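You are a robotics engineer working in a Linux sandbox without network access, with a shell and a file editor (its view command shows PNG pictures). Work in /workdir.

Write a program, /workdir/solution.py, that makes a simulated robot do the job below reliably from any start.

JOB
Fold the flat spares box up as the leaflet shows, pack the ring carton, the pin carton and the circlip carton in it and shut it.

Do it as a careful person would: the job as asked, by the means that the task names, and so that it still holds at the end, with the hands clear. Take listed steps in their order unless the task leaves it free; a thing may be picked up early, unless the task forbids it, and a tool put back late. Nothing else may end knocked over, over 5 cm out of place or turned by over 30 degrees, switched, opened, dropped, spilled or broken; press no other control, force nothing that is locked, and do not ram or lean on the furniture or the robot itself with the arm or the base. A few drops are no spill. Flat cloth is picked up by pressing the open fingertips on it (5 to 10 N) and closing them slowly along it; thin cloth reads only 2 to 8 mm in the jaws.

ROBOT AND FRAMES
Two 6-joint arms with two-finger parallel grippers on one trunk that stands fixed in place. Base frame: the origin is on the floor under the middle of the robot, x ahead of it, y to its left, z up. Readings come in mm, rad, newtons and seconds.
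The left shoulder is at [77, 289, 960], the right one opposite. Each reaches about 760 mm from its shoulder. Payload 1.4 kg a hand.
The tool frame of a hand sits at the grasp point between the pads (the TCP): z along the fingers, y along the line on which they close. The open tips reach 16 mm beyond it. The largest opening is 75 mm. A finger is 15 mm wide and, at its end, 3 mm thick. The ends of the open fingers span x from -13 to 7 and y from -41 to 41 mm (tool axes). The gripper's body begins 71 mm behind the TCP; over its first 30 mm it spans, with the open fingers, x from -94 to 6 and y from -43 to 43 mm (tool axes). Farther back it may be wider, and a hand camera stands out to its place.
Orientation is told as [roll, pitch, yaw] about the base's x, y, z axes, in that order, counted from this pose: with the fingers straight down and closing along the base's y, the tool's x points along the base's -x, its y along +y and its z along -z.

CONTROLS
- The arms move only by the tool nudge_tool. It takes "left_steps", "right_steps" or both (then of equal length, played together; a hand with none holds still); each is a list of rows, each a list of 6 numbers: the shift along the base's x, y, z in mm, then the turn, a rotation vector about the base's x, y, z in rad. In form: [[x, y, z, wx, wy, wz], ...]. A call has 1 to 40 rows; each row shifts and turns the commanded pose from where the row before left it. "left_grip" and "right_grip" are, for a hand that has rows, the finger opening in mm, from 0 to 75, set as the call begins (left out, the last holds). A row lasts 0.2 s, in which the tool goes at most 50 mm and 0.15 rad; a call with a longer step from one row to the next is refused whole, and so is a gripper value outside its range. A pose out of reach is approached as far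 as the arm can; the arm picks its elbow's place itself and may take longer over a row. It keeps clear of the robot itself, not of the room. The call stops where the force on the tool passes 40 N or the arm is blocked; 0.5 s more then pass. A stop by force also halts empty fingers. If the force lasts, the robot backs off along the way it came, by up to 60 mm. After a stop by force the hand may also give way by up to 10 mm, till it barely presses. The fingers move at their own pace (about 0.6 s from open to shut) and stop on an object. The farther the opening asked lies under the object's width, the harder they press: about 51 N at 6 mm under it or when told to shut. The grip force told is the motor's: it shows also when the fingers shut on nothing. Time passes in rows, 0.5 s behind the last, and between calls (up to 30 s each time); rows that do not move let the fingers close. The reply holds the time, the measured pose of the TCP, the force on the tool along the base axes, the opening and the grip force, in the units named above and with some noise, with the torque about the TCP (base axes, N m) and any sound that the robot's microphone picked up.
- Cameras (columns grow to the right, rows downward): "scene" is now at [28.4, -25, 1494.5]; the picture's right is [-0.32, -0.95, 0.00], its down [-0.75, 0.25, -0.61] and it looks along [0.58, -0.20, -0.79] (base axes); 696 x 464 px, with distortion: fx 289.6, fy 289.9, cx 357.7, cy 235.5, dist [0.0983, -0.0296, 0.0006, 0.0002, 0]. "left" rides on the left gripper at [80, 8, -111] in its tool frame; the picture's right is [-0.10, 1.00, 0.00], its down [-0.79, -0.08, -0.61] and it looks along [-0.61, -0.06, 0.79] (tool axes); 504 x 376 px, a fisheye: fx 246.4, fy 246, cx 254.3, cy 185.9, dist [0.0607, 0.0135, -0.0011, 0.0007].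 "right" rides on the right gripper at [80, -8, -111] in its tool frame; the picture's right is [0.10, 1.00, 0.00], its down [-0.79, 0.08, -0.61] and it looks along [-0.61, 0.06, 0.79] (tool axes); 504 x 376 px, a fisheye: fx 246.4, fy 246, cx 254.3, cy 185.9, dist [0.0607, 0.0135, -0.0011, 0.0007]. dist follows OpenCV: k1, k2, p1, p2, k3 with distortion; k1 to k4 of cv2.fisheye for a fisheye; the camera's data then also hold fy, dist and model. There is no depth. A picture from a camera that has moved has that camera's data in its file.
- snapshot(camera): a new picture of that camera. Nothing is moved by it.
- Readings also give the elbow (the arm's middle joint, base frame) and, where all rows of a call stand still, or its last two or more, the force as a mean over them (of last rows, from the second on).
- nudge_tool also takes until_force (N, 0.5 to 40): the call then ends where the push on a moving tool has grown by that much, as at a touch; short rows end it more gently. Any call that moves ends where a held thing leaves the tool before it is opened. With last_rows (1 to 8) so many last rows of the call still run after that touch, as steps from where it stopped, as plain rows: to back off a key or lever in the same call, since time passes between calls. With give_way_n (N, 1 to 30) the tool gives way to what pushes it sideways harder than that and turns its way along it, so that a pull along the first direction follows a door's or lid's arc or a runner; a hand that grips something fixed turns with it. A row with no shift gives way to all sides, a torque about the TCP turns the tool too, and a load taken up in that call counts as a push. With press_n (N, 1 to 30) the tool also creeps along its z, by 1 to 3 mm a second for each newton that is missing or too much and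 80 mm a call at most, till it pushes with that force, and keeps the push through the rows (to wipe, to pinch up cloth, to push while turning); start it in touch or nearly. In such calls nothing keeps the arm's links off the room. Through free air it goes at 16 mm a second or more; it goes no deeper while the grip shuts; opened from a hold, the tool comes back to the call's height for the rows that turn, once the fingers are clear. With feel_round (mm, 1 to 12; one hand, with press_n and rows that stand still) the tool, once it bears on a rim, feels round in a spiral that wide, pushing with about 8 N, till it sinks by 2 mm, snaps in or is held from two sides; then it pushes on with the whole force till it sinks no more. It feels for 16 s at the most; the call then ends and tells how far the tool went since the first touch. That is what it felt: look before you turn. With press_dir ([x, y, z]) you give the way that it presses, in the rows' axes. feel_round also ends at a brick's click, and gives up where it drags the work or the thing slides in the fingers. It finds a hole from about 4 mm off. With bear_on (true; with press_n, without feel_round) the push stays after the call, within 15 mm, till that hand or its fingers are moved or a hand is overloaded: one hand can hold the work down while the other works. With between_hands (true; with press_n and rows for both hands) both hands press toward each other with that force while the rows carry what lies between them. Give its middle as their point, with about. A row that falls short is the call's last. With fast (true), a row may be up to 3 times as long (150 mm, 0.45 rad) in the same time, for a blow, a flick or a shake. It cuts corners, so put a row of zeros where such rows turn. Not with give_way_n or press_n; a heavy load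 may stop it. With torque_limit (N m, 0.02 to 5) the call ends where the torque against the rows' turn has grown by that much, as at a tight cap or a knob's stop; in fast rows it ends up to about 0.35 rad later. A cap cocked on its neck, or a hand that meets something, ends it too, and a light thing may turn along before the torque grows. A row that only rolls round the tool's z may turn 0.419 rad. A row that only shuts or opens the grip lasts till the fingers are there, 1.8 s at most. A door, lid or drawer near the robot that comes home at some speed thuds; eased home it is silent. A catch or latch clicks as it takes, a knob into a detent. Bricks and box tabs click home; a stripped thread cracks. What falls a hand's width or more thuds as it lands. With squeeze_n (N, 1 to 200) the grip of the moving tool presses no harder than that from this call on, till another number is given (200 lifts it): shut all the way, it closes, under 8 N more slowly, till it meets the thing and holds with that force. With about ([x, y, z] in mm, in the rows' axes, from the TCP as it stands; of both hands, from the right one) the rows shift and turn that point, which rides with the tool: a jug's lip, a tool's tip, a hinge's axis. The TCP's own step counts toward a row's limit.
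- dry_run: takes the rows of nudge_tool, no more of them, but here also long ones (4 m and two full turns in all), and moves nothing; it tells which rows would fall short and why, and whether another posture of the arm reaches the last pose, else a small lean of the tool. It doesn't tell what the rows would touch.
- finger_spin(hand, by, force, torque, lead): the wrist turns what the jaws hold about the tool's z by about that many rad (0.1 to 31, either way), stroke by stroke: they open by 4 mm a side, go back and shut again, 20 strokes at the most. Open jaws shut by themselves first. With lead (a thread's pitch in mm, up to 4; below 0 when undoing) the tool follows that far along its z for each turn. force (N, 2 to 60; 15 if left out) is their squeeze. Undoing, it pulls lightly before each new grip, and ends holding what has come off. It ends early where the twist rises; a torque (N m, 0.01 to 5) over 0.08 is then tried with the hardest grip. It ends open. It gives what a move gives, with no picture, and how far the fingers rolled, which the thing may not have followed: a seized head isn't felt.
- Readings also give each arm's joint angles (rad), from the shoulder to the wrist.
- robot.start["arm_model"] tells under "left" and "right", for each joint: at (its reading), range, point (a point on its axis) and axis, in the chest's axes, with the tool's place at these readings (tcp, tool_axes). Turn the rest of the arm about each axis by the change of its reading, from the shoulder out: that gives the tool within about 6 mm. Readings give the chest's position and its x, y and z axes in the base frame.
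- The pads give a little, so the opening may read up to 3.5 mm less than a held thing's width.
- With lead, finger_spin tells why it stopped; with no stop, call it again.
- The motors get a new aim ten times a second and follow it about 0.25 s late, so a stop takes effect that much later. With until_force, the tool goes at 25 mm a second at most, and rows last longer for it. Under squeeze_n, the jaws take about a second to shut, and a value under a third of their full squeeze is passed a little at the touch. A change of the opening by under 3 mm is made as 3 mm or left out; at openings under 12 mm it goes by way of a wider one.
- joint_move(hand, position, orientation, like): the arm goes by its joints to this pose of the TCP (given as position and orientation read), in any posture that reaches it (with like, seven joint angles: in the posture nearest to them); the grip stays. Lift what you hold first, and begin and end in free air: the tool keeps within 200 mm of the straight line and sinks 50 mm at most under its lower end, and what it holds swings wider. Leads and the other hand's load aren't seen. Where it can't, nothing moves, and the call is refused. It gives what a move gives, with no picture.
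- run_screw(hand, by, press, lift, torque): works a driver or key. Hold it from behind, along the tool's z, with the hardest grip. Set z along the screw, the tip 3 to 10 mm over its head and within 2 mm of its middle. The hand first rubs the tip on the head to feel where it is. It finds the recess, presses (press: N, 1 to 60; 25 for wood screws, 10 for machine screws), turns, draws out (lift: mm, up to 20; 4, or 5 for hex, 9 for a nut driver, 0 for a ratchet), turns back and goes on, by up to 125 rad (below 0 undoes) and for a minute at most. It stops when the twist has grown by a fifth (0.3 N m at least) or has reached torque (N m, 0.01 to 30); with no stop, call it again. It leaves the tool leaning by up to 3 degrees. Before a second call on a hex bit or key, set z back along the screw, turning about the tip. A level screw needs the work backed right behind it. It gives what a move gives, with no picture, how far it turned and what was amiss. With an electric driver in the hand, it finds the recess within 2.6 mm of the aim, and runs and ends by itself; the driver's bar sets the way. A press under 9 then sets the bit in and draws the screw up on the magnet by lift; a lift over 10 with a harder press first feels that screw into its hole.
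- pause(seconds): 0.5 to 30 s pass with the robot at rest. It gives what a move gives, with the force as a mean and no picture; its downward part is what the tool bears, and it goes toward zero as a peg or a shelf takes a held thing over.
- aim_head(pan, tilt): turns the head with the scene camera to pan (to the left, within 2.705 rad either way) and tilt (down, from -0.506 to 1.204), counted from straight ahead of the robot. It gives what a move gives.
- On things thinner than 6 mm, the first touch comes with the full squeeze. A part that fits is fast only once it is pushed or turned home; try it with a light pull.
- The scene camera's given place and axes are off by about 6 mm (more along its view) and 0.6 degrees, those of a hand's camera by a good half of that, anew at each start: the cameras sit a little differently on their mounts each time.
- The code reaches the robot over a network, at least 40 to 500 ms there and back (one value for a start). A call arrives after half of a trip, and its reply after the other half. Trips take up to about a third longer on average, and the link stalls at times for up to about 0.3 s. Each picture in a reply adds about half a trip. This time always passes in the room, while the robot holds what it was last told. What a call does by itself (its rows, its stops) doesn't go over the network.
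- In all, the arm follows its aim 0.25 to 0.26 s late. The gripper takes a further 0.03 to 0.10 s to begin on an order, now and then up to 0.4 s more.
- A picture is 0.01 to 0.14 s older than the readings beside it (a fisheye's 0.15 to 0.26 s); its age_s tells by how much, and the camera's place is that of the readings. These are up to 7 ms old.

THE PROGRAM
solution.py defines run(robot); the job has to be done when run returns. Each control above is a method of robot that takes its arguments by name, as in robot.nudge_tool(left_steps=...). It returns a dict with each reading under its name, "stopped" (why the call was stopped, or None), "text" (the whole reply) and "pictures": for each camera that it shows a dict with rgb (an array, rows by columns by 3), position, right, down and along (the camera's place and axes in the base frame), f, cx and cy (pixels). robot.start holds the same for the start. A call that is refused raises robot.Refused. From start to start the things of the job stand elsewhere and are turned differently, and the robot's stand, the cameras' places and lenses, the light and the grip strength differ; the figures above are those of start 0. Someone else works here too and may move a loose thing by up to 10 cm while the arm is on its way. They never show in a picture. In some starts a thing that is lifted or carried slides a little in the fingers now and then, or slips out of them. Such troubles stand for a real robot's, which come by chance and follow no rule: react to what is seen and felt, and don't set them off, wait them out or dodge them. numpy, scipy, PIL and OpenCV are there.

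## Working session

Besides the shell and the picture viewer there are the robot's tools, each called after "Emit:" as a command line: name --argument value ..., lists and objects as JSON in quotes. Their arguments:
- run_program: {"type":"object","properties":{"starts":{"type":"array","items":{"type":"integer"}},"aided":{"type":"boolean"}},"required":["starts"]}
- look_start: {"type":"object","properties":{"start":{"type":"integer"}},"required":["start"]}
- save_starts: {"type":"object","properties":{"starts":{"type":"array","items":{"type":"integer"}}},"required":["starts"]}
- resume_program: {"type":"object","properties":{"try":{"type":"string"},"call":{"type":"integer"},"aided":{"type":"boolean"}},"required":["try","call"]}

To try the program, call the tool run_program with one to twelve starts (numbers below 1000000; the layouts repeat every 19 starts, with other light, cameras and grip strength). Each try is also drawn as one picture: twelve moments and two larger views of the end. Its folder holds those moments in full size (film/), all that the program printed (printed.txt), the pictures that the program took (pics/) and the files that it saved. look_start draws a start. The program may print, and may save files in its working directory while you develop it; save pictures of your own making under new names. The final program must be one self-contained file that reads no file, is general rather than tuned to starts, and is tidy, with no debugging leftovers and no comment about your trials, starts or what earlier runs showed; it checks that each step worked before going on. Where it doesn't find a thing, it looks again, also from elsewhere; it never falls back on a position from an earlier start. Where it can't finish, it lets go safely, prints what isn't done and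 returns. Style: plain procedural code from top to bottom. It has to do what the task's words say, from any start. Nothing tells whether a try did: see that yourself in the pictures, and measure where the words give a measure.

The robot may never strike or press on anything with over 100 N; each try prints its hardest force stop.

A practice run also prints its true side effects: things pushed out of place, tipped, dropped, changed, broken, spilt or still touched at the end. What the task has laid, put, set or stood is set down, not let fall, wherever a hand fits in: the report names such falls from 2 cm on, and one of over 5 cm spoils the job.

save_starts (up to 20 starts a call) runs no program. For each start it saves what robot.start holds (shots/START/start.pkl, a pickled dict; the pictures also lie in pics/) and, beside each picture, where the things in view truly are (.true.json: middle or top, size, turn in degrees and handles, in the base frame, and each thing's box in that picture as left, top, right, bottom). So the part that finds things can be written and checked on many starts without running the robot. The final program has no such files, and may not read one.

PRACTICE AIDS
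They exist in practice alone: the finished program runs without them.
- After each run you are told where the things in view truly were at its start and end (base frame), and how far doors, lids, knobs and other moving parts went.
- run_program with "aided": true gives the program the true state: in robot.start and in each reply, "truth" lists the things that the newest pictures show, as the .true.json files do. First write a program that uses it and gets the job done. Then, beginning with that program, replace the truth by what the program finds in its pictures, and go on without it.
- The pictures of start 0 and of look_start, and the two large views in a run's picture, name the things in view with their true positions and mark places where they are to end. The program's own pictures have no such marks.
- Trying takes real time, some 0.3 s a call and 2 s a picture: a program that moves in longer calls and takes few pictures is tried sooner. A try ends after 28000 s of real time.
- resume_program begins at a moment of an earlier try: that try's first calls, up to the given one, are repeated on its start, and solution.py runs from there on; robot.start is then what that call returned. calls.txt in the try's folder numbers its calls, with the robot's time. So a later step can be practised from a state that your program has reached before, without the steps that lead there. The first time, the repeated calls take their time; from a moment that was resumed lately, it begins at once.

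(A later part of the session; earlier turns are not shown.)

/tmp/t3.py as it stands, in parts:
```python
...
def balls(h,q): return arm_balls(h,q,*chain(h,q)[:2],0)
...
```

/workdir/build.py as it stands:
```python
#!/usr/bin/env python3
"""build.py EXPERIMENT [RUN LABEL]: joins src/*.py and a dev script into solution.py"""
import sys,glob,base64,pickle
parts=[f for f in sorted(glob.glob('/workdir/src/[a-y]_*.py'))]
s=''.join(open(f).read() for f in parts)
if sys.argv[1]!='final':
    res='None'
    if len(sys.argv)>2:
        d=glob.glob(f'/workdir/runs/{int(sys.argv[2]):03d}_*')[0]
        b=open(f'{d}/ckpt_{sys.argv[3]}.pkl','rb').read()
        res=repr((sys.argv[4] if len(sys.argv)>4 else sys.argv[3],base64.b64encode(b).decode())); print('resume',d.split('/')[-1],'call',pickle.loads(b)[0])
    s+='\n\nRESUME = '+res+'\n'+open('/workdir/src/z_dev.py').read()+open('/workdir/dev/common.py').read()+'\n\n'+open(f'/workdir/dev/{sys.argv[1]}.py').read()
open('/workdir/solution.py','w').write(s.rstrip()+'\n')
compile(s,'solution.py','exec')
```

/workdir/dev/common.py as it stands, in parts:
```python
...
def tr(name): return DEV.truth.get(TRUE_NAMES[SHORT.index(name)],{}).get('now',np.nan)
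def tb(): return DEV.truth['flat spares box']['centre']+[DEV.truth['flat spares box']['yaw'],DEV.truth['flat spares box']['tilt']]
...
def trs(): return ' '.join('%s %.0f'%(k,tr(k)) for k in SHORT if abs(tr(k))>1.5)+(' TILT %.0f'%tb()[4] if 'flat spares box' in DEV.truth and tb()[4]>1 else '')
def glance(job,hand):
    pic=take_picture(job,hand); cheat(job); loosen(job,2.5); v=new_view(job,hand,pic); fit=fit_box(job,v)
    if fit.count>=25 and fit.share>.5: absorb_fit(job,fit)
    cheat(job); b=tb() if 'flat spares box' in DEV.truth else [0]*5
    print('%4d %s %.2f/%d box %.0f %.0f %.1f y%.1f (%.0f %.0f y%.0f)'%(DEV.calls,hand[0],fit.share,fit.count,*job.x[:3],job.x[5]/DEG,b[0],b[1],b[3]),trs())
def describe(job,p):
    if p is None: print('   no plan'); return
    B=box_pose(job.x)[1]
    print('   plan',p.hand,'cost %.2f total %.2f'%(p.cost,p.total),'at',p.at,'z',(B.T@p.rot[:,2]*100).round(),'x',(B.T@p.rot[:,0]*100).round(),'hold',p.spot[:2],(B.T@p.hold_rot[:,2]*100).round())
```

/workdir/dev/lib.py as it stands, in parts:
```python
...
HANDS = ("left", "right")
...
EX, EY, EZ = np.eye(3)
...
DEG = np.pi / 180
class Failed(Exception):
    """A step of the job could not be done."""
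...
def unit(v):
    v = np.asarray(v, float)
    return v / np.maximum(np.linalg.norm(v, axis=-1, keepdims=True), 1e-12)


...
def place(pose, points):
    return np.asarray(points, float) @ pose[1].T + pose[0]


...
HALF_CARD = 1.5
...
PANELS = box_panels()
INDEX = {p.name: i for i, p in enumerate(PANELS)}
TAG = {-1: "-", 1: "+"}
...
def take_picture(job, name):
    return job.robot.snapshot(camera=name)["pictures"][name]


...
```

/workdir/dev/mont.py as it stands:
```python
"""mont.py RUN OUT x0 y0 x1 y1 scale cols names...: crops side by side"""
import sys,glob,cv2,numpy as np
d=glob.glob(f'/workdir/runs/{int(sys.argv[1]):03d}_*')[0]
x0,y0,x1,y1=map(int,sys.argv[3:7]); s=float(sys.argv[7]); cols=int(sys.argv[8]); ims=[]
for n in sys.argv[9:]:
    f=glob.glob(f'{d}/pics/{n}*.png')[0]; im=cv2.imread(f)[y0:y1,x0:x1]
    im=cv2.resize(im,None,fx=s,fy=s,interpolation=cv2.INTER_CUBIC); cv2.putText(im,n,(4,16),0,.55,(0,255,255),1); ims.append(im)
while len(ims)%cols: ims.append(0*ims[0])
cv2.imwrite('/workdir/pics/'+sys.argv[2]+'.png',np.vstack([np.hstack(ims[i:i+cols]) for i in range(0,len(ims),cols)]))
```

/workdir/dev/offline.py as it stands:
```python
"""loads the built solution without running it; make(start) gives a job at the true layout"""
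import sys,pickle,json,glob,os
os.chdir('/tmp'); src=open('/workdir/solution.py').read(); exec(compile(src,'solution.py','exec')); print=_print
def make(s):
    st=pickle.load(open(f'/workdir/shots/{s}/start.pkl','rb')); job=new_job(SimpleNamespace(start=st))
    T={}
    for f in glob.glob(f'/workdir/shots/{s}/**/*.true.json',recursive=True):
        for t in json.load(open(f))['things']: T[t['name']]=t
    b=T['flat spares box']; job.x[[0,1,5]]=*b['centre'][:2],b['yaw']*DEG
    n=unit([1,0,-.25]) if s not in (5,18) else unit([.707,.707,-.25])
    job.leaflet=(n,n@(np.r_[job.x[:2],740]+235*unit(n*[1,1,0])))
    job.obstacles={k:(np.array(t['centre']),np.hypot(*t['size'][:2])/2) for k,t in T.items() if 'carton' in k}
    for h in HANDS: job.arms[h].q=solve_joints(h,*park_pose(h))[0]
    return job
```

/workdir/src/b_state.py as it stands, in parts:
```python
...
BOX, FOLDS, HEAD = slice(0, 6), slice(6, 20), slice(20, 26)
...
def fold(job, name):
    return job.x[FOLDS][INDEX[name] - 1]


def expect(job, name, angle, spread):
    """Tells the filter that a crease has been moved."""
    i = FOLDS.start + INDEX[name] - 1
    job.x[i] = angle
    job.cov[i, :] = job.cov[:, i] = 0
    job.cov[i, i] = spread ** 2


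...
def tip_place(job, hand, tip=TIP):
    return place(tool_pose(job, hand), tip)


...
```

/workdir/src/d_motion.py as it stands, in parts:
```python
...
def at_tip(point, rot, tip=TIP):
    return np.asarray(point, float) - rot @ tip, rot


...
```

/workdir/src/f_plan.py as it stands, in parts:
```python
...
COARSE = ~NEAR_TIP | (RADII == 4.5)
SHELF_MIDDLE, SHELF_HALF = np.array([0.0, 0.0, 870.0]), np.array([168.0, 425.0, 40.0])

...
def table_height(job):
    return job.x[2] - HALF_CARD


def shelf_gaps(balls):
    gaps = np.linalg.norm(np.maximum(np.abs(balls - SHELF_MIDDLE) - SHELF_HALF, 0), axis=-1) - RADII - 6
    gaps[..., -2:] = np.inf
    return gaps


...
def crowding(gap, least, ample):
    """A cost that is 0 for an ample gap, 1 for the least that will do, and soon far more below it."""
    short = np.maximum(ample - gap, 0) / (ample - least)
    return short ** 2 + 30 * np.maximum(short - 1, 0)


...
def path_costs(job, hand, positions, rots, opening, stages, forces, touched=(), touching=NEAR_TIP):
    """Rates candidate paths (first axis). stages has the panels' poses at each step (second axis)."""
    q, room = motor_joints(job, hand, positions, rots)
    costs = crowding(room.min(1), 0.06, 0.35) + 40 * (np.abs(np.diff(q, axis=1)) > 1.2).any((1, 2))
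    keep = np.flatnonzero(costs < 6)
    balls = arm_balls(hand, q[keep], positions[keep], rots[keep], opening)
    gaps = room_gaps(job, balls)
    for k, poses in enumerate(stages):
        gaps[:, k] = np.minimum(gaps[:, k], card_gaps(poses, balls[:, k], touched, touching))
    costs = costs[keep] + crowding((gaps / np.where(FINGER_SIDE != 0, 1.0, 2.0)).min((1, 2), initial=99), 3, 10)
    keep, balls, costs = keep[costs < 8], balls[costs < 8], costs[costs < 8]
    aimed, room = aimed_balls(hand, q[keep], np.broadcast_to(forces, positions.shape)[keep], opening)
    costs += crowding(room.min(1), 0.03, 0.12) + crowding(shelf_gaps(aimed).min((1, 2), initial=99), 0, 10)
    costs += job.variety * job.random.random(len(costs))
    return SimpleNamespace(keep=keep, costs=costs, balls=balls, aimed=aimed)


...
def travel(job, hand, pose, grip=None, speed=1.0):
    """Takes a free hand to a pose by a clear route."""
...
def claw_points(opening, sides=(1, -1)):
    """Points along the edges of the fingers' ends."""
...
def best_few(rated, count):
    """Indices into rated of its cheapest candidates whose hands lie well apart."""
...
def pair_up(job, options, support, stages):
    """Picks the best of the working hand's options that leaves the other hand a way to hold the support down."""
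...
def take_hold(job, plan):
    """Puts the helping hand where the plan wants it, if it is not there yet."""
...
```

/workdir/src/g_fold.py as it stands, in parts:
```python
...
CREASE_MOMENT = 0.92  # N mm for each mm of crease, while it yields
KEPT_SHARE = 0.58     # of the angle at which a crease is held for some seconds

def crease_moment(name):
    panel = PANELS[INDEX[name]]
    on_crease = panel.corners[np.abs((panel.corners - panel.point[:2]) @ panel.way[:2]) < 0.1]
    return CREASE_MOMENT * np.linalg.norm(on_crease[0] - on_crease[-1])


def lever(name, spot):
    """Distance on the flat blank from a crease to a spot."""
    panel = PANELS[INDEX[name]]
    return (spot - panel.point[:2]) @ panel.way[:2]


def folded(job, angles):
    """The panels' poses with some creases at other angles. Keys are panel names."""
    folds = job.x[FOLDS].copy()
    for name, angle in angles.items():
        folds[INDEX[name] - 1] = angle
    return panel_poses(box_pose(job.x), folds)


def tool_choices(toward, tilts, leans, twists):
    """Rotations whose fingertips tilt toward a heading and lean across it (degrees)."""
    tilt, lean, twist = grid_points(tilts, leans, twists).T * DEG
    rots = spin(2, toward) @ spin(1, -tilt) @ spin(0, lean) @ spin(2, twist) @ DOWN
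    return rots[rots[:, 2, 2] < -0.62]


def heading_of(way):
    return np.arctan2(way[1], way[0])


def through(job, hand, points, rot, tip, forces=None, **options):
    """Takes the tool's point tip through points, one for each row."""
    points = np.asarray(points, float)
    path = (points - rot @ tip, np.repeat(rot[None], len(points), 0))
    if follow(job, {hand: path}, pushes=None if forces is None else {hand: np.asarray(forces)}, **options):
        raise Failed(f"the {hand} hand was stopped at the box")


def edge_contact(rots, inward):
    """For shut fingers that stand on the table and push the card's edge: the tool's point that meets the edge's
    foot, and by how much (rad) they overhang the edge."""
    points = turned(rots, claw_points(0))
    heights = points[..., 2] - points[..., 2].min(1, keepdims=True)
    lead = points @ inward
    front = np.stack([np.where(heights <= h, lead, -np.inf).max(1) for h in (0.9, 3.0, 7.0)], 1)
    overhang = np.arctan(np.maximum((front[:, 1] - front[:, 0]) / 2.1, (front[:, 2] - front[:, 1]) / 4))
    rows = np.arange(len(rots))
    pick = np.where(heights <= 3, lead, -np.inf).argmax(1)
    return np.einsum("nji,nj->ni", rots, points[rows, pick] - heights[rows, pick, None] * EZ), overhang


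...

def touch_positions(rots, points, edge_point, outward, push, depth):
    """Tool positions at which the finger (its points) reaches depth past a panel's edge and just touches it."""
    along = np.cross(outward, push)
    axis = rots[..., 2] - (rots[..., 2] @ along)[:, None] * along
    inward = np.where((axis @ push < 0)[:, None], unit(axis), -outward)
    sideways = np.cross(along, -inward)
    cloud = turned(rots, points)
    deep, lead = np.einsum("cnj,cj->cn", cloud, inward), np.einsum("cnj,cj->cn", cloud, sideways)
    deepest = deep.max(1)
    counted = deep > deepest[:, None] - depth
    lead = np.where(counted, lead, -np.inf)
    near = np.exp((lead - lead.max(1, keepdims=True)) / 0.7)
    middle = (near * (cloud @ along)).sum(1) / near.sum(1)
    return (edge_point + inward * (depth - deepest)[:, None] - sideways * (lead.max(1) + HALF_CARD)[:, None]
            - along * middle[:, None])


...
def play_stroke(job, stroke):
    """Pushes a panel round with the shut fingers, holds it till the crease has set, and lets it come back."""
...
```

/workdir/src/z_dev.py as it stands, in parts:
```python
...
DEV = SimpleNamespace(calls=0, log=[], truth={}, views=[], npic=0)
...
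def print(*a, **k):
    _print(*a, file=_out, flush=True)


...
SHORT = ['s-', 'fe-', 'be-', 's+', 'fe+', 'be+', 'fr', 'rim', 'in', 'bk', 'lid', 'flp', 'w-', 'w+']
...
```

View /workdir/pics/m1.png

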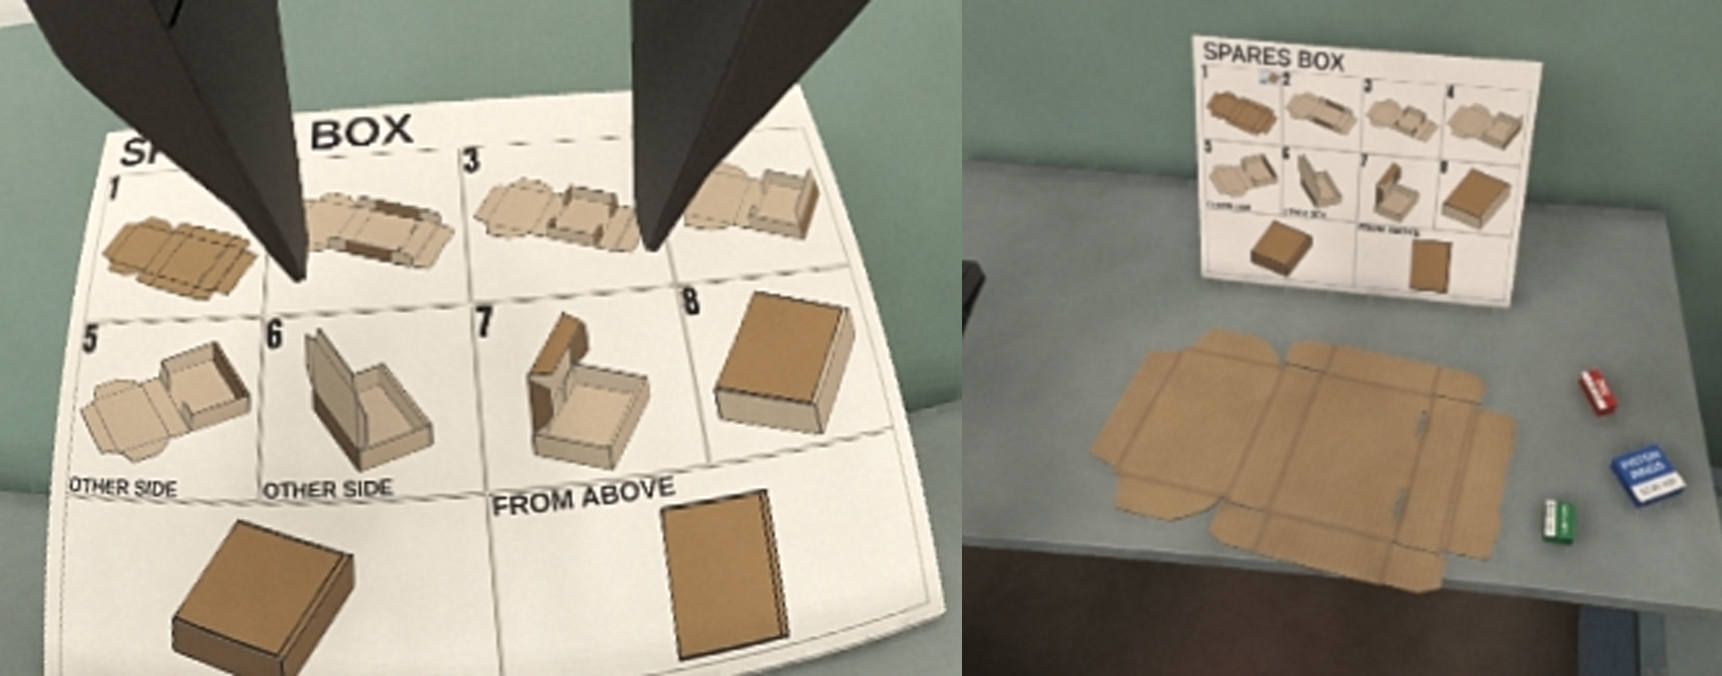

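View /workdir/pics/tops.png

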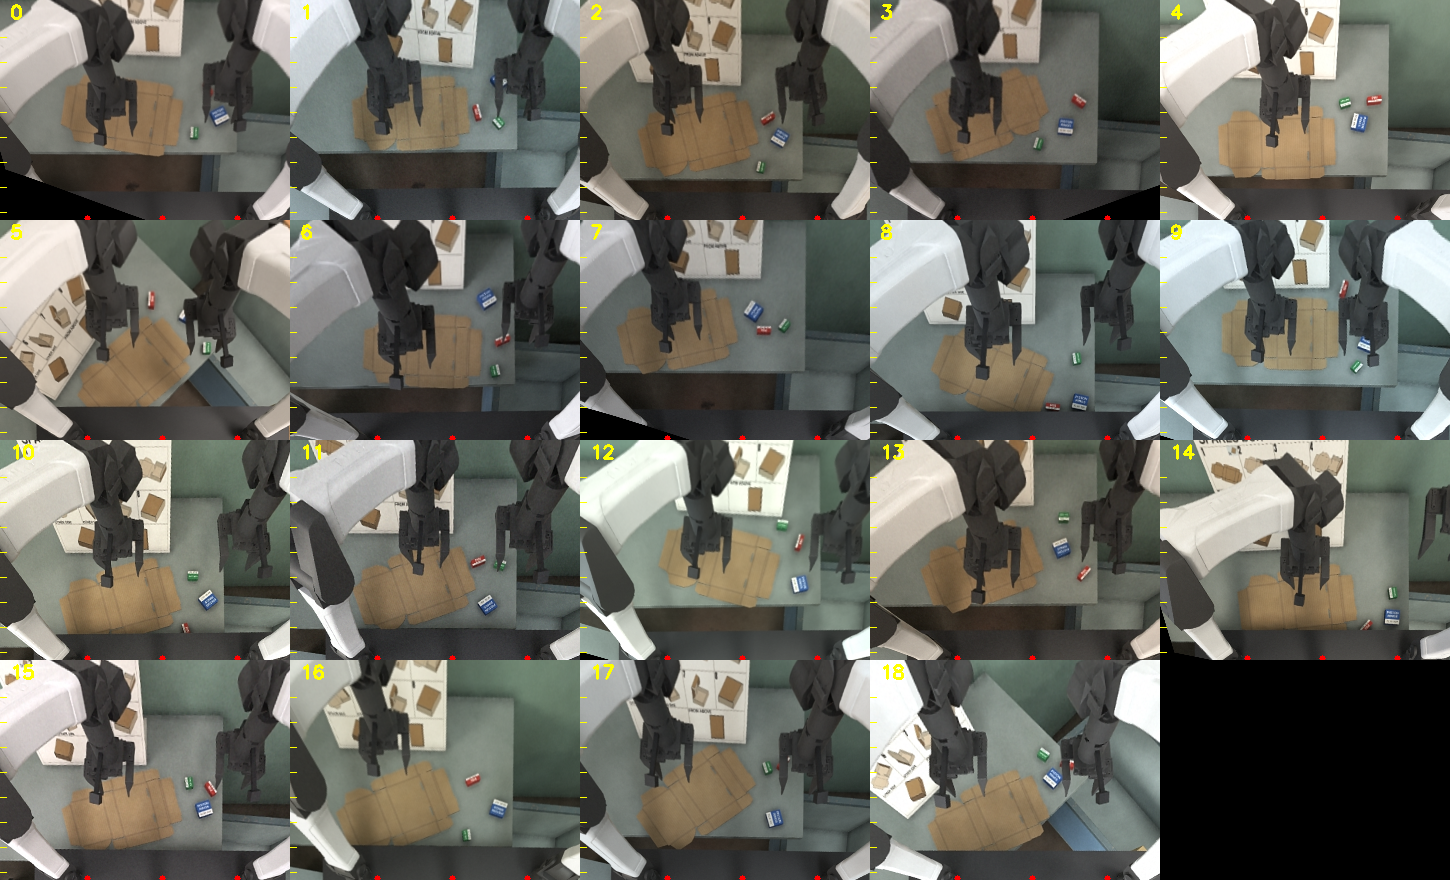

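```bash
cd /workdir; cat dev/top.py; ls shots/0 shots/0/*
```

```text
import sys,pickle,json,glob; sys.path.insert(0,'dev')
from lib import *
tiles=[]
for s in range(19):
    st=pickle.load(open(f'shots/{s}/start.pkl','rb')); pic=st['pictures']['scene']; cam=told_pose(pic)
    x,y=np.meshgrid(950-4.0*np.arange(220),650-4.0*np.arange(290),indexing='ij')
    P=np.stack([x,y,np.full(x.shape,740.)],-1)
    im=sample(pic['rgb'],project(pic,cam,P),0).copy()
    for X in range(100,900,100): cv2.line(im,(0,int((950-X)/4)),(6,int((950-X)/4)),(255,255,0),1)
    for Y in (-300,0,300): cv2.circle(im,(int((650-Y)/4),int((950-60)/4)-4),3,(255,0,0),-1)
    cv2.putText(im,str(s),(10,18),0,.6,(255,255,0),2); tiles.append(im)
tiles.append(tiles[0]*0)
M=np.vstack([np.hstack(tiles[i:i+5]) for i in range(0,20,5)]); cv2.imwrite('pics/tops.png',M[...,::-1])
shots/0/start.pkl

shots/0:
pics
start.pkl

shots/0/pics:
000_left.json
000_left.png
000_left.true.json
000_right.json
000_right.png
000_right.true.json
000_scene.json
000_scene.png
000_scene.true.json
```

```bash
cd /workdir; python3 - <<'E'
s=open('src/g_fold.py').read()
a=s.index('def edge_contact'); b=s.index('def touch_positions')
new='''def pad_foot(rots, inward):
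    """For open fingers, the outer of which stands on the table: the tool's point at the foot of its pad."""
    sides = -np.sign(rots[:, :, 1] @ inward)
    points = np.einsum("nij,nkj->nki", rots, claw_points(WIDE, [1]) * np.stack([1 + 0 * sides, sides, 1 + 0 * sides], 1)[:, None])
    heights = points[..., 2] - points[..., 2].min(1, keepdims=True)
    rows = np.arange(len(rots))
    pick = np.where(heights <= 2.5, points @ inward, -np.inf).argmax(1)
    return np.einsum("nji,nj->ni", rots, points[rows, pick] - heights[rows, pick, None] * EZ)


def lift_arc(job, lift, spot, shares):
    """The stages of a lift, and at each the edge's foot, the way out from the crease and the finger's force."""
    start = fold(job, lift.crease)
    angles = start + (lift.top - start) * np.asarray(shares, float)
    stages = [folded(job, {lift.crease: angle}) for angle in angles]
    points = np.array([place(poses[INDEX[lift.panel]], [*spot, -HALF_CARD]) for poses in stages])
    axes = np.array([poses[INDEX[lift.crease]][1] for poses in stages])
    ways = axes @ PANELS[INDEX[lift.crease]].way
    need = crease_moment(lift.crease) / lever(lift.crease, spot)
    bending = np.interp(angles - start, [0, 0.2, 0.6], [0, 1, 1.25])
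    return stages, points, ways, need * bending[:, None] * axes[..., 2] - (1.8 + 1.9 * need) * ways


def plan_lift(job, lift):
    options = []
    for spot in lift.spots:
        stages, points, ways, forces = lift_arc(job, lift, spot, [0, 0, 0.2, 0.6, 1])
        points[0], forces[0] = points[0] + 10 * ways[0] + 20 * EZ, 0
        askew = np.repeat([0, -10, 10], 88) * DEG
        choices = np.concatenate([tool_choices(heading_of(-ways[0]) + a, [5, 11, 18, 26], np.arange(-45, 46, 9), [90, 270], False)
                                  for a in askew[::88]])
        tips = pad_foot(choices, -ways[0])
        rots = np.repeat(choices[:, None], len(points), 1)
        positions = points - np.einsum("nkij,nj->nki", rots, tips)
        for hand in HANDS:
            rated = path_costs(job, hand, positions, rots, WIDE, stages, forces, [lift.panel])
            rated.costs += 0.3 * (askew[rated.keep] != 0) + 2 * (1 + choices[rated.keep, 2, 2])
            options += [SimpleNamespace(hand=hand, cost=rated.costs[i], balls=rated.balls[i], aimed=rated.aimed[i],
                                        rot=choices[rated.keep[i]], tip=tips[rated.keep[i]], at=spot,
                                        points=points[1:], forces=forces[1:]) for i in best_few(rated, 5)]
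    return pair_up(job, options, lift.support, stages[1:])


def meet_edge(job, plan, foot, out, thrust):
    """Sets the outer fingertip down beside an edge and slides it home. Returns where it is, from foot."""
    hand, rot, tip = plan.hand, plan.rot, plan.tip
    through(job, hand, [foot + 7 * out + up * EZ for up in (12, 5, 0, 0)], rot, tip, np.outer([0, 0, -1, -3], EZ), rest=1)
    level = (tip_place(job, hand, tip) - foot)[2]
    if level < -6:
        points = [foot + a * out - 7 * EZ for a in (12, 8, 4, 0, 0)]
        forces = np.outer([0, 0, 0.1, 0.2, 0.35], thrust)
    else:
        points = [foot + a * out + level * EZ for a in (7, 5, 2, 0, 0, 0, 0)]
        forces = np.outer([0, 0.15, 0.3, 0.45, 0.7, 0.9, 1], thrust) - np.outer([5, 5, 5, 5, 5, 5, 3], EZ)
    through(job, hand, points, rot, tip, forces, rest=1)
    print('      level %.1f' % level, end='')
    return tip_place(job, hand, tip) - foot


def lift_edge(job, lift):
    """Pushes the pad of an open finger against an edge that lies on the table and carries it up by friction."""
    plan = plan_lift(job, lift)
    describe(job, plan)
    hand, rot, tip = plan.hand, plan.rot, plan.tip
    take_hold(job, plan)
    shares = np.linspace(0, 1, 15) ** 1.3
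    _, points, ways, _ = lift_arc(job, lift, plan.at, shares)
    travel(job, hand, at_tip(points[0] + 10 * ways[0] + 20 * EZ, rot, tip), WIDE)
    glance(job, hand)
    _, points, ways, forces = lift_arc(job, lift, plan.at, shares)
    out = unit(ways[0] * [1, 1, 0])
    foot = np.r_[points[0, :2], table_height(job)]
    miss = meet_edge(job, plan, foot, out, forces[0])
    print(' contact out %.1f up %.1f' % (miss @ out, miss[2]))
    if miss @ out > -12:
        through(job, hand, points + miss, rot, tip, forces, rest=3)
        short = tip_place(job, hand, tip) - points[-1] - miss
        print('      lifted', lift.crease, 'miss radial %.1f' % (short @ ways[-1]), 'all', short, trs())
    here = tip_place(job, hand, tip)
    away = points[len(points) // 2] + miss + 10 * out
    away[2] = max(here[2], points[-1, 2]) + 6
    through(job, hand, [here + (away - here) * s for s in (0, 0.15, 0.4, 0.7, 1)], rot, tip,
            np.outer([0.5, 0.1, 0, 0, 0], forces[-1]), free=True)
    expect(job, lift.crease, 0.45 * lift.top, 12 * DEG)
    glance(job, hand)


'''
s=s[:a]+new+s[b:]
s=s.replace('''def tool_choices(toward, tilts, leans, twists):''','''def tool_choices(toward, tilts, leans, twists, sift=True):''').replace("    return rots[rots[:, 2, 2] < -0.62]","    return rots[rots[:, 2, 2] < -0.62] if sift else rots")
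s=s.replace('KEPT_SHARE = 0.58 ','WIDE = 75.0\nKEPT_SHARE = 0.58 ')
open('src/g_fold.py','w').write(s)
s=open('src/f_plan.py').read()
s=s.replace('''    costs += crowding(room.min(1), 0.03, 0.12) + crowding(shelf_gaps(aimed).min((1, 2), initial=99), 0, 10)
''','''    costs += crowding(room.min(1), 0.03, 0.12) + crowding(shelf_gaps(aimed).min((1, 2), initial=99), 0, 10)
    costs += crowding(MOST_LEAD - np.linalg.norm(aimed[..., 0, :] - balls[..., 0, :], axis=-1).max(1, initial=0), 0, 25)
''').replace("SHELF_MIDDLE, SHELF_HALF =","MOST_LEAD = 92.0  # how far the motors' aim may lie beyond a fingertip before the arm counts as blocked\nSHELF_MIDDLE, SHELF_HALF =")
open('src/f_plan.py','w').write(s)
E
cat > dev/scan.py <<'E'
exec(open('/workdir/dev/offline.py').read())
import time
def job_at(x,y,yaw,folds={}):
    job=make(4); job.x[[0,1,5]]=x,y,yaw*DEG; job.obstacles={}; job.leaflet=(unit([1,0,-.25]),unit([1,0,-.25])@[x+260,0,740])
    for k,v in folds.items(): job.x[FOLDS.start+INDEX[k]-1]=v*DEG
    return job
def cost(f,*a):
    try: p=f(*a); return '%4.1f%s'%(p.total,p.hand[0])
    except Failed: return '  -- '
E
cat > /tmp/s1.py <<'E'
exec(open('/workdir/dev/scan.py').read())
def lift(s): n='side'+TAG[s]; return SimpleNamespace(crease=n,panel=n,spots=[np.array([s*144.6,v]) for v in (0,-50,50)],top=75*DEG,support='floor')
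t=time.time()
for yaw in eval(sys.argv[1]):
  for y in (40,130,220):
    print('yaw %3d y %3d'%(yaw,y),' | '.join('%d:%s %s'%(x,cost(plan_lift,job_at(x,y,yaw),lift(-1)),cost(plan_lift,job_at(x,y,yaw),lift(1))) for x in (310,340,370,400,430,460,500)),flush=True)
print(time.time()-t)
E
./build.py x7; (OMP_NUM_THREADS=1 python3 /tmp/s1.py "(-20,0)" > /tmp/o1 &  OMP_NUM_THREADS=1 python3 /tmp/s1.py "(20,40)" > /tmp/o2; wait); cat /tmp/o1 /tmp/o2
```

```text
yaw -20 y  40 310:  --   0.9r | 340: 1.2l  0.9r | 370: 1.0l  0.8r | 400: 1.2l  1.1r | 430: 1.3l  1.3r | 460: 1.5l  1.5r | 500: 2.1r  2.5r
yaw -20 y 130 310:  --   1.2r | 340: 1.9l  1.1r | 370: 1.6l  1.0r | 400: 1.8r  1.1r | 430: 1.6r  1.2r | 460: 1.8r  1.7r | 500: 2.0r  3.1r
yaw -20 y 220 310:  --   1.1r | 340: 5.2r  1.1r | 370:  --   1.2r | 400: 2.0r  1.4r | 430: 2.0r  1.9r | 460: 2.0r  8.5r | 500: 2.2r   -- 
yaw   0 y  40 310:  --   0.9l | 340:  --   0.9l | 370: 1.3r  1.0l | 400: 1.1r  1.4l | 430: 1.3r  2.1r | 460: 1.7r  3.3r | 500: 2.1r   -- 
yaw   0 y 130 310:  --   1.4r | 340:  --   1.3r | 370: 1.5r  1.3r | 400: 1.3r  1.8l | 430: 1.2r  2.3l | 460: 1.4r  3.7l | 500: 1.8r   -- 
yaw   0 y 220 310:  --   1.9r | 340:  --   2.1r | 370: 1.4r  3.4r | 400: 1.2r 13.2l | 430: 1.3r   --  | 460: 1.4r   --  | 500: 1.6r   -- 
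219.65543484687805
yaw  20 y  40 310:  --   0.8l | 340: 1.6r  0.7l | 370: 1.1r  0.8l | 400: 0.9r  1.2l | 430: 1.1r  1.4l | 460: 1.3r  1.9l | 500: 1.6r  2.9l
yaw  20 y 130 310:  --   0.9l | 340: 2.1r  1.0l | 370: 1.2r  1.4l | 400: 1.0r  1.5l | 430: 1.2r  2.2l | 460: 1.1r  3.1l | 500: 1.6r  8.4l
yaw  20 y 220 310:  --   1.6l | 340: 2.1r  2.0l | 370: 1.2r  3.5l | 400: 1.2r  8.9l | 430: 1.2r   --  | 460: 1.3r   --  | 500: 1.6r   -- 
yaw  40 y  40 310: 1.3r  0.8l | 340: 0.8r  0.7l | 370: 0.8r  0.9l | 400: 0.7r  1.1l | 430: 0.8r  1.4l | 460: 0.9r  1.6l | 500: 1.3r  1.9l
yaw  40 y 130 310: 1.3r  1.0l | 340: 0.8r  1.1l | 370: 0.8r  1.3l | 400: 0.8r  1.5l | 430: 0.8r  2.0l | 460: 0.7r  2.8l | 500: 1.0r  8.7l
yaw  40 y 220 310: 1.4r  1.7l | 340: 1.0r  1.7l | 370: 0.9r  3.2l | 400: 0.8r  8.6l | 430: 0.8r   --  | 460: 0.8r   --  | 500: 0.9r   -- 
207.7659511566162
```

```bash
cd /workdir; cat >> dev/common.py <<'E'
def known(job):
    job.leaflet=(unit([1,0,-.25]),unit([1,0,-.25])@[job.x[0]+250,0,740]); job.random=np.random.default_rng(0); job.variety=0
    for c,n,kw,r in DEV.log+[(0,0,0,job.robot.start)]:
        for t in r.get('truth',[]) or []:
            if 'carton' in t['name'] and t['name'] not in job.obstacles: job.obstacles[t['name']]=(np.array(t['centre']),np.hypot(*t['size'][:2])/2)
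E
cat > dev/x4.py <<'E'
def sides(job):
    known(job)
    for s in (-1,1):
        name='side'+TAG[s]; spots=[np.array([s*144.6,v]) for v in (0,-45,45)]
        for k in range(2):
            lift_edge(job,SimpleNamespace(crease=name,panel=name,spots=spots,top=78*DEG,support='floor'))
            if fold(job,name)>20*DEG: break
            job.variety=1
        else: raise Failed('lift')
        job.variety=0
        play_stroke(job,SimpleNamespace(panel=name,keys=[{name:fold(job,name)},{name:140*DEG}],pushes=[3,3.4],spots=spots,outward=s*EX,depth=11,rows=18,thrust=2.2,extra=2,back=.25,support='floor'))
def ears(job):
    for end,sv in (('front',-1),('back',1)):
        for s in (-1,1):
            name=end+' ear'+TAG[s]; wall='side'+TAG[s]; top=150*DEG
            if fold(job,wall)<65*DEG: raise Failed('wall')
            for k in range(2):
                w=fold(job,wall); now=fold(job,name)
                keys=[{name:now,wall:w},{name:now+20*DEG,wall:max(w,92*DEG) if now<40*DEG else w},{name:max(90*DEG,now+25*DEG),wall:w},{name:top,wall:w-15*DEG}]
                play_stroke(job,SimpleNamespace(panel=name,keys=keys,pushes=[1.2]*4,spots=[np.array([s*142.5,sv*(68.3+33)])],outward=s*EX,depth=14,rows=18,thrust=0,extra=1,back=.3,support='floor'))
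                if fold(job,name)>74*DEG: break
                top+=10*DEG
DEV_STEPS=[('survey',survey),('sides',sides),('ears',ears)]
E
./build.py x4
```

```text
(no output)
```

Emit:
run_program --starts '[4,2,6]' --aided true

```text
start 4: the program ran to its end; ended at 92 s after 40 calls; force stops 0; side effects: kit box is still touched; picture: runs/028_start4/film.png
truly, at the start (base frame, mm): flat spares box middle [372.0, 136.0, 741.0], turned 2.0 degrees; ring carton middle [448.0, -132.0, 749.0], turned 167.0 degrees; flat spares box inside top [372.0, 137.0, 743.0], turned 2.0 degrees; pin carton middle [535.0, -189.0, 750.0], turned -83.0 degrees; circlip carton middle [525.0, -75.0, 749.0], turned -74.0 degrees; flat spares box left side middle [251.0, 132.0, 741.0], turned to 0.0 degrees (shut 90.0, open 0.0); flat spares box left front ear middle [255.0, 34.0, 741.0], turned to -0.0 degrees (shut 90.0, open 0.0); flat spares box front wall middle [375.0, 40.0, 741.0], turned to -0.0 degrees (shut 90.0, open 0.0); flat spares box wall top middle [376.0, 13.0, 741.0], turned to -0.0 degrees (shut 90.0, open 0.0); flat spares box inner wall middle [377.0, -14.0, 741.0], turned to -0.0 degrees (shut 90.0, open 0.0); flat spares box left back ear middle [248.0, 227.0, 741.0], turned to 0.0 degrees (shut 90.0, open 0.0); flat spares box back wall middle [369.0, 231.0, 741.0], turned to -0.0 degrees (shut 90.0, open 0.0); flat spares box right side middle [492.0, 140.0, 741.0], turned to 0.0 degrees (shut 90.0, open 0.0); flat spares box right front ear middle [496.0, 42.0, 741.0], turned to -0.0 degrees (shut 90.0, open 0.0); flat spares box right back ear middle [489.0, 235.0, 741.0], turned to 0.0 degrees (shut 90.0, open 0.0);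 flat spares box left lid wing middle [255.0, 321.0, 741.0], turned to 0.0 degrees (shut 90.0, open 0.0)
truly, at the end (base frame, mm): flat spares box middle [386.0, 130.0, 741.0], turned 9.0 degrees; ring carton middle [448.0, -132.0, 749.0], turned 167.0 degrees; flat spares box inside top [386.0, 132.0, 743.0], turned 9.0 degrees; pin carton middle [535.0, -189.0, 750.0], turned -83.0 degrees; circlip carton middle [525.0, -75.0, 749.0], turned -74.0 degrees; flat spares box left front ear middle [284.0, 15.0, 750.0], turned to 0.0 degrees (shut 90.0, open 0.0); flat spares box back wall middle [372.0, 225.0, 742.0], turned to 0.0 degrees (shut 90.0, open 0.0); flat spares box left side middle [269.0, 111.0, 750.0], turned to 19.6 degrees (shut 90.0, open 0.0); flat spares box front wall middle [401.0, 35.0, 742.0], turned to -0.0 degrees (shut 90.0, open 0.0); flat spares box left back ear middle [254.0, 205.0, 750.0], turned to 0.0 degrees (shut 90.0, open 0.0); flat spares box right side middle [506.0, 149.0, 742.0], turned to 0.0 degrees (shut 90.0, open 0.0); flat spares box wall top middle [406.0, 8.0, 742.0], turned to 0.0 degrees (shut 90.0, open 0.0); flat spares box right back ear middle [491.0, 243.0, 742.0], turned to 0.0 degrees (shut 90.0, open 0.0); flat spares box inner wall middle [410.0, -18.0, 742.0], turned to 0.0 degrees (shut 90.0, open 0.0); flat spares box lid middle [358.0, 314.0, 742.0], turned to -0.0 degrees (shut 90.0, open 0.0); flat spares box right front ear middle [521.0, 52.0, 742.0], turned to 0.0 degrees (shut 90.0, open 0.0)
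truly, parts that move: flat spares box left side turns from 90 (shut) to 0 (open) degrees: 0 at the start, 0 to 43.3 on the way, 19.6 at the end; flat spares box left front ear turns from 90 (shut) to 0 (open) degrees: -0 at the start, -0 to -0 on the way, 0 at the end; flat spares box front wall turns from 90 (shut) to 0 (open) degrees: -0 at the start, -0 to -0 on the way, -0 at the end; flat spares box wall top turns from 90 (shut) to 0 (open) degrees: -0 at the start, -0 to -0 on the way, 0 at the end; flat spares box inner wall turns from 90 (shut) to 0 (open) degrees: -0 at the start, -0 to -0 on the way, 0 at the end; flat spares box left back ear turns from 90 (shut) to 0 (open) degrees: 0 at the start, 0 to 0 on the way, 0 at the end; flat spares box back wall turns from 90 (shut) to 0 (open) degrees: -0 at the start, -0 to -0 on the way, 0 at the end; flat spares box right side turns from 90 (shut) to 0 (open) degrees: 0 at the start, 0 to 0 on the way, 0 at the end

start 2: the program ran to its end; ended at 112 s after 41 calls; force stops 0; side effects: kit box is still touched; picture: runs/028_start2/film.png
truly, at the start (base frame, mm): flat spares box middle [437.0, 122.0, 741.0], turned 14.0 degrees; ring carton middle [409.0, -154.0, 749.0], turned -121.0 degrees; flat spares box inside top [437.0, 124.0, 743.0], turned 14.0 degrees; pin carton middle [487.0, -105.0, 750.0], turned 123.0 degrees; circlip carton middle [289.0, -77.0, 749.0], turned 168.0 degrees; flat spares box left back ear middle [297.0, 184.0, 741.0], turned to 0.0 degrees (shut 90.0, open 0.0); flat spares box back wall middle [413.0, 215.0, 741.0], turned to -0.0 degrees (shut 90.0, open 0.0); flat spares box left side middle [320.0, 92.0, 741.0], turned to 0.0 degrees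 (shut 90.0, open 0.0); flat spares box left lid wing middle [283.0, 278.0, 741.0], turned to 0.0 degrees (shut 90.0, open 0.0); flat spares box lid middle [391.0, 302.0, 741.0], turned to -0.0 degrees (shut 90.0, open 0.0); flat spares box left front ear middle [344.0, -2.0, 741.0], turned to -0.0 degrees (shut 90.0, open 0.0); flat spares box front wall middle [461.0, 29.0, 741.0], turned to -0.0 degrees (shut 90.0, open 0.0); flat spares box inner wall middle [474.0, -23.0, 741.0], turned to -0.0 degrees (shut 90.0, open 0.0); flat spares box right back ear middle [530.0, 244.0, 741.0], turned to 0.0 degrees (shut 90.0, open 0.0); flat spares box wall top middle [468.0, 3.0, 741.0], turned to -0.0 degrees (shut 90.0, open 0.0); flat spares box right side middle [554.0, 152.0, 741.0], turned to 0.0 degrees (shut 90.0, open 0.0)
truly, at the end (base frame, mm): flat spares box middle [437.0, 122.0, 741.0], turned 14.0 degrees; ring carton middle [409.0, -154.0, 749.0], turned -121.0 degrees; flat spares box inside top [437.0, 123.0, 743.0], turned 14.0 degrees; pin carton middle [487.0, -105.0, 750.0], turned 123.0 degrees; circlip carton middle [289.0, -77.0, 749.0], turned 168.0 degrees; flat spares box left side middle [321.0, 92.0, 742.0], turned to 0.0 degrees (shut 90.0, open 0.0); flat spares box right side middle [554.0, 152.0, 742.0], turned to 0.0 degrees (shut 90.0, open 0.0); flat spares box back wall middle [414.0, 214.0, 742.0], turned to 0.0 degrees (shut 90.0, open 0.0); flat spares box front wall middle [461.0, 29.0, 742.0], turned to -0.0 degrees (shut 90.0, open 0.0); flat spares box left front ear middle [345.0, -3.0, 742.0], turned to 0.0 degrees (shut 90.0, open 0.0); flat spares box right back ear middle [530.0, 244.0, 742.0], turned to 0.0 degrees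 (shut 90.0, open 0.0); flat spares box wall top middle [468.0, 2.0, 742.0], turned to -0.0 degrees (shut 90.0, open 0.0); flat spares box left back ear middle [297.0, 184.0, 742.0], turned to 0.0 degrees (shut 90.0, open 0.0); flat spares box right front ear middle [578.0, 57.0, 742.0], turned to -0.0 degrees (shut 90.0, open 0.0); flat spares box inner wall middle [475.0, -24.0, 742.0], turned to -0.0 degrees (shut 90.0, open 0.0); flat spares box lid middle [391.0, 302.0, 742.0], turned to -0.0 degrees (shut 90.0, open 0.0)
truly, parts that move: flat spares box left back ear turns from 90 (shut) to 0 (open) degrees: 0 at the start, 0 to 0 on the way, 0 at the end; flat spares box back wall turns from 90 (shut) to 0 (open) degrees: -0 at the start, -0 to -0 on the way, 0 at the end; flat spares box left side turns from 90 (shut) to 0 (open) degrees: 0 at the start, 0 to 0 on the way, 0 at the end; flat spares box left lid wing turns from 90 (shut) to 0 (open) degrees: 0 at the start, 0 to 0 on the way, -0 at the end; flat spares box lid turns from 90 (shut) to 0 (open) degrees: -0 at the start, -0 to -0 on the way, -0 at the end; flat spares box left front ear turns from 90 (shut) to 0 (open) degrees: -0 at the start, -0 to -0 on the way, 0 at the end; flat spares box front wall turns from 90 (shut) to 0 (open) degrees: -0 at the start, -0 to -0 on the way, -0 at the end; flat spares box inner wall turns from 90 (shut) to 0 (open) degrees: -0 at the start, -0 to -0 on the way, -0 at the end

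start 6: the program ran to its end; ended at 91 s after 40 calls; force stops 0; side effects: kit box is still touched; picture: runs/028_start6/film.png
truly, at the start (base frame, mm): flat spares box middle [428.0, 58.0, 741.0], turned -3.0 degrees; ring carton middle [625.0, -138.0, 749.0], turned -59.0 degrees; flat spares box inside top [428.0, 59.0, 743.0], turned -3.0 degrees; pin carton middle [462.0, -198.0, 750.0], turned 113.0 degrees; circlip carton middle [343.0, -167.0, 749.0], turned 13.0 degrees; flat spares box inner wall middle [421.0, -92.0, 741.0], turned to -0.0 degrees (shut 90.0, open 0.0); flat spares box wall top middle [422.0, -66.0, 741.0], turned to -0.0 degrees (shut 90.0, open 0.0); flat spares box left front ear middle [303.0, -34.0, 741.0], turned to -0.0 degrees (shut 90.0, open 0.0); flat spares box front wall middle [423.0, -38.0, 741.0], turned to -0.0 degrees (shut 90.0, open 0.0); flat spares box left side middle [308.0, 63.0, 741.0], turned to 0.0 degrees (shut 90.0, open 0.0); flat spares box left back ear middle [312.0, 158.0, 741.0], turned to 0.0 degrees (shut 90.0, open 0.0); flat spares box left lid wing middle [327.0, 252.0, 741.0], turned to 0.0 degrees (shut 90.0, open 0.0); flat spares box right front ear middle [544.0, -46.0, 741.0], turned to -0.0 degrees (shut 90.0, open 0.0); flat spares box back wall middle [433.0, 153.0, 741.0], turned to -0.0 degrees (shut 90.0, open 0.0); flat spares box lid middle [437.0, 244.0, 741.0], turned to -0.0 degrees (shut 90.0, open 0.0); flat spares box right side middle [549.0, 52.0, 741.0], turned to 0.0 degrees (shut 90.0, open 0.0)
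truly, at the end (base frame, mm): flat spares box middle [441.0, 49.0, 741.0], turned 4.0 degrees; ring carton middle [625.0, -138.0, 749.0], turned -59.0 degrees; flat spares box inside top [441.0, 51.0, 743.0], turned 4.0 degrees; circlip carton middle [343.0, -167.0, 749.0], turned 13.0 degrees; flat spares box back wall middle [435.0, 145.0, 742.0], turned to 0.0 degrees (shut 90.0, open 0.0); flat spares box left side middle [322.0, 42.0, 747.0], turned to 12.7 degrees (shut 90.0, open 0.0); flat spares box left front ear middle [328.0, -56.0, 747.0], turned to -0.0 degrees (shut 90.0, open 0.0); flat spares box left back ear middle [316.0, 137.0, 747.0], turned to 0.0 degrees (shut 90.0, open 0.0); flat spares box right back ear middle [555.0, 152.0, 742.0], turned to 0.0 degrees (shut 90.0, open 0.0); flat spares box lid middle [429.0, 235.0, 742.0], turned to -0.0 degrees (shut 90.0, open 0.0); flat spares box right side middle [562.0, 57.0, 742.0], turned to 0.0 degrees (shut 90.0, open 0.0); flat spares box front wall middle [448.0, -46.0, 742.0], turned to -0.0 degrees (shut 90.0, open 0.0); flat spares box left lid wing middle [319.0, 231.0, 742.0], turned to 0.0 degrees (shut 90.0, open 0.0); flat spares box right lid wing middle [539.0, 245.0, 742.0], turned to 0.0 degrees (shut 90.0, open 0.0); flat spares box wall top middle [449.0, -74.0, 742.0], turned to -0.0 degrees (shut 90.0, open 0.0); flat spares box right front ear middle [568.0, -40.0, 742.0], turned to -0.0 degrees (shut 90.0, open 0.0)
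truly, parts that move: flat spares box inner wall turns from 90 (shut) to 0 (open) degrees: -0 at the start, -0 to -0 on the way, -0 at the end; flat spares box wall top turns from 90 (shut) to 0 (open) degrees: -0 at the start, -0 to -0 on the way, -0 at the end; flat spares box left front ear turns from 90 (shut) to 0 (open) degrees: -0 at the start, -0 to -0 on the way, -0 at the end; flat spares box front wall turns from 90 (shut) to 0 (open) degrees: -0 at the start, -0 to -0 on the way, -0 at the end; flat spares box left side turns from 90 (shut) to 0 (open) degrees: 0 at the start, 0 to 29.8 on the way, 12.7 at the end; flat spares box left back ear turns from 90 (shut) to 0 (open) degrees: 0 at the start, 0 to 0 on the way, 0 at the end; flat spares box left lid wing turns from 90 (shut) to 0 (open) degrees: 0 at the start, 0 to 0 on the way, 0 at the end; flat spares box right front ear turns from 90 (shut) to 0 (open) degrees: -0 at the start, -0 to -0 on the way, -0 at the end
```

```bash
cd /workdir; ./p
```

```text
== 028_start2
--- survey at call 0, clock 0
--- sides at call 21, clock 49
   plan right cost 0.43 total 1.24 at [-144.6   45. ] z [ 39.  45. -80.] x [ 20. -89. -41.] hold [32. 40.] [-16. -49. -86.]
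  25 r 0.99/136 box 442 113 741.7 y13.3 (437 122 y14) 
      level -0.0
 contact out 1.1 up -0.5
      lifted side- miss radial -23.7 all [ 10.1 -27.1 -23.5] 
  30 r 0.99/138 box 442 112 741.7 y12.6 (437 122 y14) 
   plan right cost 0.81 total 1.64 at [-144.6    0. ] z [ 25.  59. -77.] x [ 18. -81. -56.] hold [32.  0.] [-30. -37. -88.]
  36 r 0.99/165 box 442 115 740.7 y13.4 (437 122 y14) 
      level 0.6
 contact out 7.3 up -0.5
      lifted side- miss radial -21.1 all [ 13.9 -23.7 -19.9] 
  41 r 0.99/154 box 443 114 740.8 y12.6 (437 122 y14) 
Traceback (most recent call last):
  File "solution.py", line 1602, in run
    step(job)
    ~~~~^^^^^
  File "solution.py", line 1641, in sides
    else: raise Failed('lift')
          ^^^^^^^^^^^^^^^^^^^^
<run_path>.Failed: lift
== 028_start4
--- survey at call 0, clock 0
--- sides at call 21, clock 46
   plan right cost 0.24 total 1.38 at [-144.6  -45. ] z [  8.  45. -89.] x [  4. -89. -45.] hold [32.  0.] [ -7. -51. -86.]
  25 r 0.90/139 box 376 130 741.9 y1.7 (372 136 y2) 
      level -2.1
 contact out -5.2 up -4.6
      lifted side- miss radial -22.2 all [ 14.5 -22.6 -19.7] s- 6
  30 r 0.94/143 box 380 128 742.2 y6.2 (383 129 y8) s- 6
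   plan right cost 0.42 total 1.77 at [-144.6  -45. ] z [  8.  45. -89.] x [  4. -89. -45.] hold [0. 0.] [-11. -50. -86.]
  35 r 0.96/128 box 389 127 741.6 y7.5 (382 129 y8) s- 6
      level -3.5
 contact out 3.4 up -5.1
      lifted side- miss radial -10.6 all [-16.1  -4.3 -14.3] s- 43
  40 r 0.99/143 box 389 123 741.7 y7.8 (386 130 y9) s- 20
Traceback (most recent call last):
  File "solution.py", line 1602, in run
    step(job)
    ~~~~^^^^^
  File "solution.py", line 1641, in sides
    else: raise Failed('lift')
          ^^^^^^^^^^^^^^^^^^^^
<run_path>.Failed: lift
== 028_start6
--- survey at call 0, clock 0
--- sides at call 21, clock 44
   plan right cost 0.45 total 1.45 at [-144.6    0. ] z [ 15.  59. -79.] x [ 11. -81. -58.] hold [32.  0.] [ -8. -51. -86.]
  25 r 0.93/149 box 424 62 744.9 y-2.8 (428 57 y-3) 
      level -9.2
 contact out -6.4 up -7.6
      lifted side- miss radial -23.1 all [-25.8 -21.3 -28.8] s- 23
  30 r 0.93/139 box 432 60 745.5 y1.1 (439 50 y3) s- 8
   plan right cost 0.54 total 1.81 at [-144.6    0. ] z [ 17.  45. -87.] x [  9. -89. -45.] hold [ 0. 40.] [-11. -50. -86.]
  35 r 0.84/111 box 437 57 745.9 y1.8 (439 50 y3) s- 8
      level -7.6
 contact out -1.8 up -7.8
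      lifted side- miss radial -14.4 all [-29.5  -9.9 -21.1] s- 30
  40 r 0.99/127 box 436 55 745.9 y2.5 (441 49 y4) s- 13
Traceback (most recent call last):
  File "solution.py", line 1602, in run
    step(job)
    ~~~~^^^^^
  File "solution.py", line 1641, in sides
    else: raise Failed('lift')
          ^^^^^^^^^^^^^^^^^^^^
<run_path>.Failed: lift
```

```bash
cd /workdir; sed -i "s|d=glob.glob(f'/workdir/runs/{int(sys.argv\[2\]):03d}_\*')\[0\]|d=sorted(glob.glob('/workdir/runs/'+(sys.argv[2] if '_' in sys.argv[2] else '%03d_*'%int(sys.argv[2]))))[0]|" build.py; sed -i "s|d=glob.glob(f'/workdir/runs/{int(sys.argv\[1\]):03d}_\*')\[0\]|d=sorted(glob.glob('/workdir/runs/'+(sys.argv[1] if '_' in sys.argv[1] else '%03d_*'%int(sys.argv[1]))))[0]|" dev/mont.py
cat > dev/x7.py <<'E'
def steplift(job,lift):
    plan=plan_lift(job,lift); describe(job,plan)
    hand,rot,tip=plan.hand,plan.rot,plan.tip
    take_hold(job,plan)
    shares=np.array([0,2,5,9,14,20])/78
    _,points,ways,_=lift_arc(job,lift,plan.at,shares)
    travel(job,hand,at_tip(points[0]+10*ways[0]+20*EZ,rot,tip),75); glance(job,hand)
    _,points,ways,forces=lift_arc(job,lift,plan.at,shares)
    out=unit(ways[0]*[1,1,0]); foot=np.r_[points[0,:2],table_height(job)]
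    def rep(s):
        take_picture(job,hand); m=tip_place(job,hand,tip)-foot; a=job.arms[hand]
        print('  %d %s true %.1f out %.1f up %.1f side %.1f'%(DEV.calls,s,tr(SHORT[INDEX[lift.crease]-1]),m@out,m[2],m@np.cross(EZ,out)),'lag',((a.aim-a.q)*1000).round(),'F',np.array([out,EZ])@job.reply[hand+'_wrist_force'],tb())
        return m
    through(job, hand, [foot + 7 * out + up * EZ for up in (12, 5, 0, 0)], rot, tip, np.outer([0, 0, -1, -3], EZ), rest=1)
    level=rep('land')[2]
    for a,T,N in ((5,1,5),(2,2,5),(0,3,5),(0,5,5),(0,6.7,5),(0,6.7,3)):
        through(job,hand,[foot+a*out+level*EZ],rot,tip,[-T*out-N*EZ],rest=1); miss=rep('T%g N%g'%(T,N))
    for k in range(len(shares)):
        through(job,hand,points[k:k+1]+miss,rot,tip,forces[k:k+1],rest=1); m=rep('want %.0f'%(shares[k]*78))
        if m@out<-15: break
def sides(job):
    known(job)
    steplift(job,SimpleNamespace(crease='side-',panel='side-',spots=[np.array([-144.6,0])],top=78*DEG,support='floor'))
DEV_STEPS=[('survey',survey),('sides',sides)]
E
./build.py x7 028_start2 sides
```

```text
resume 028_start2 call 21
```

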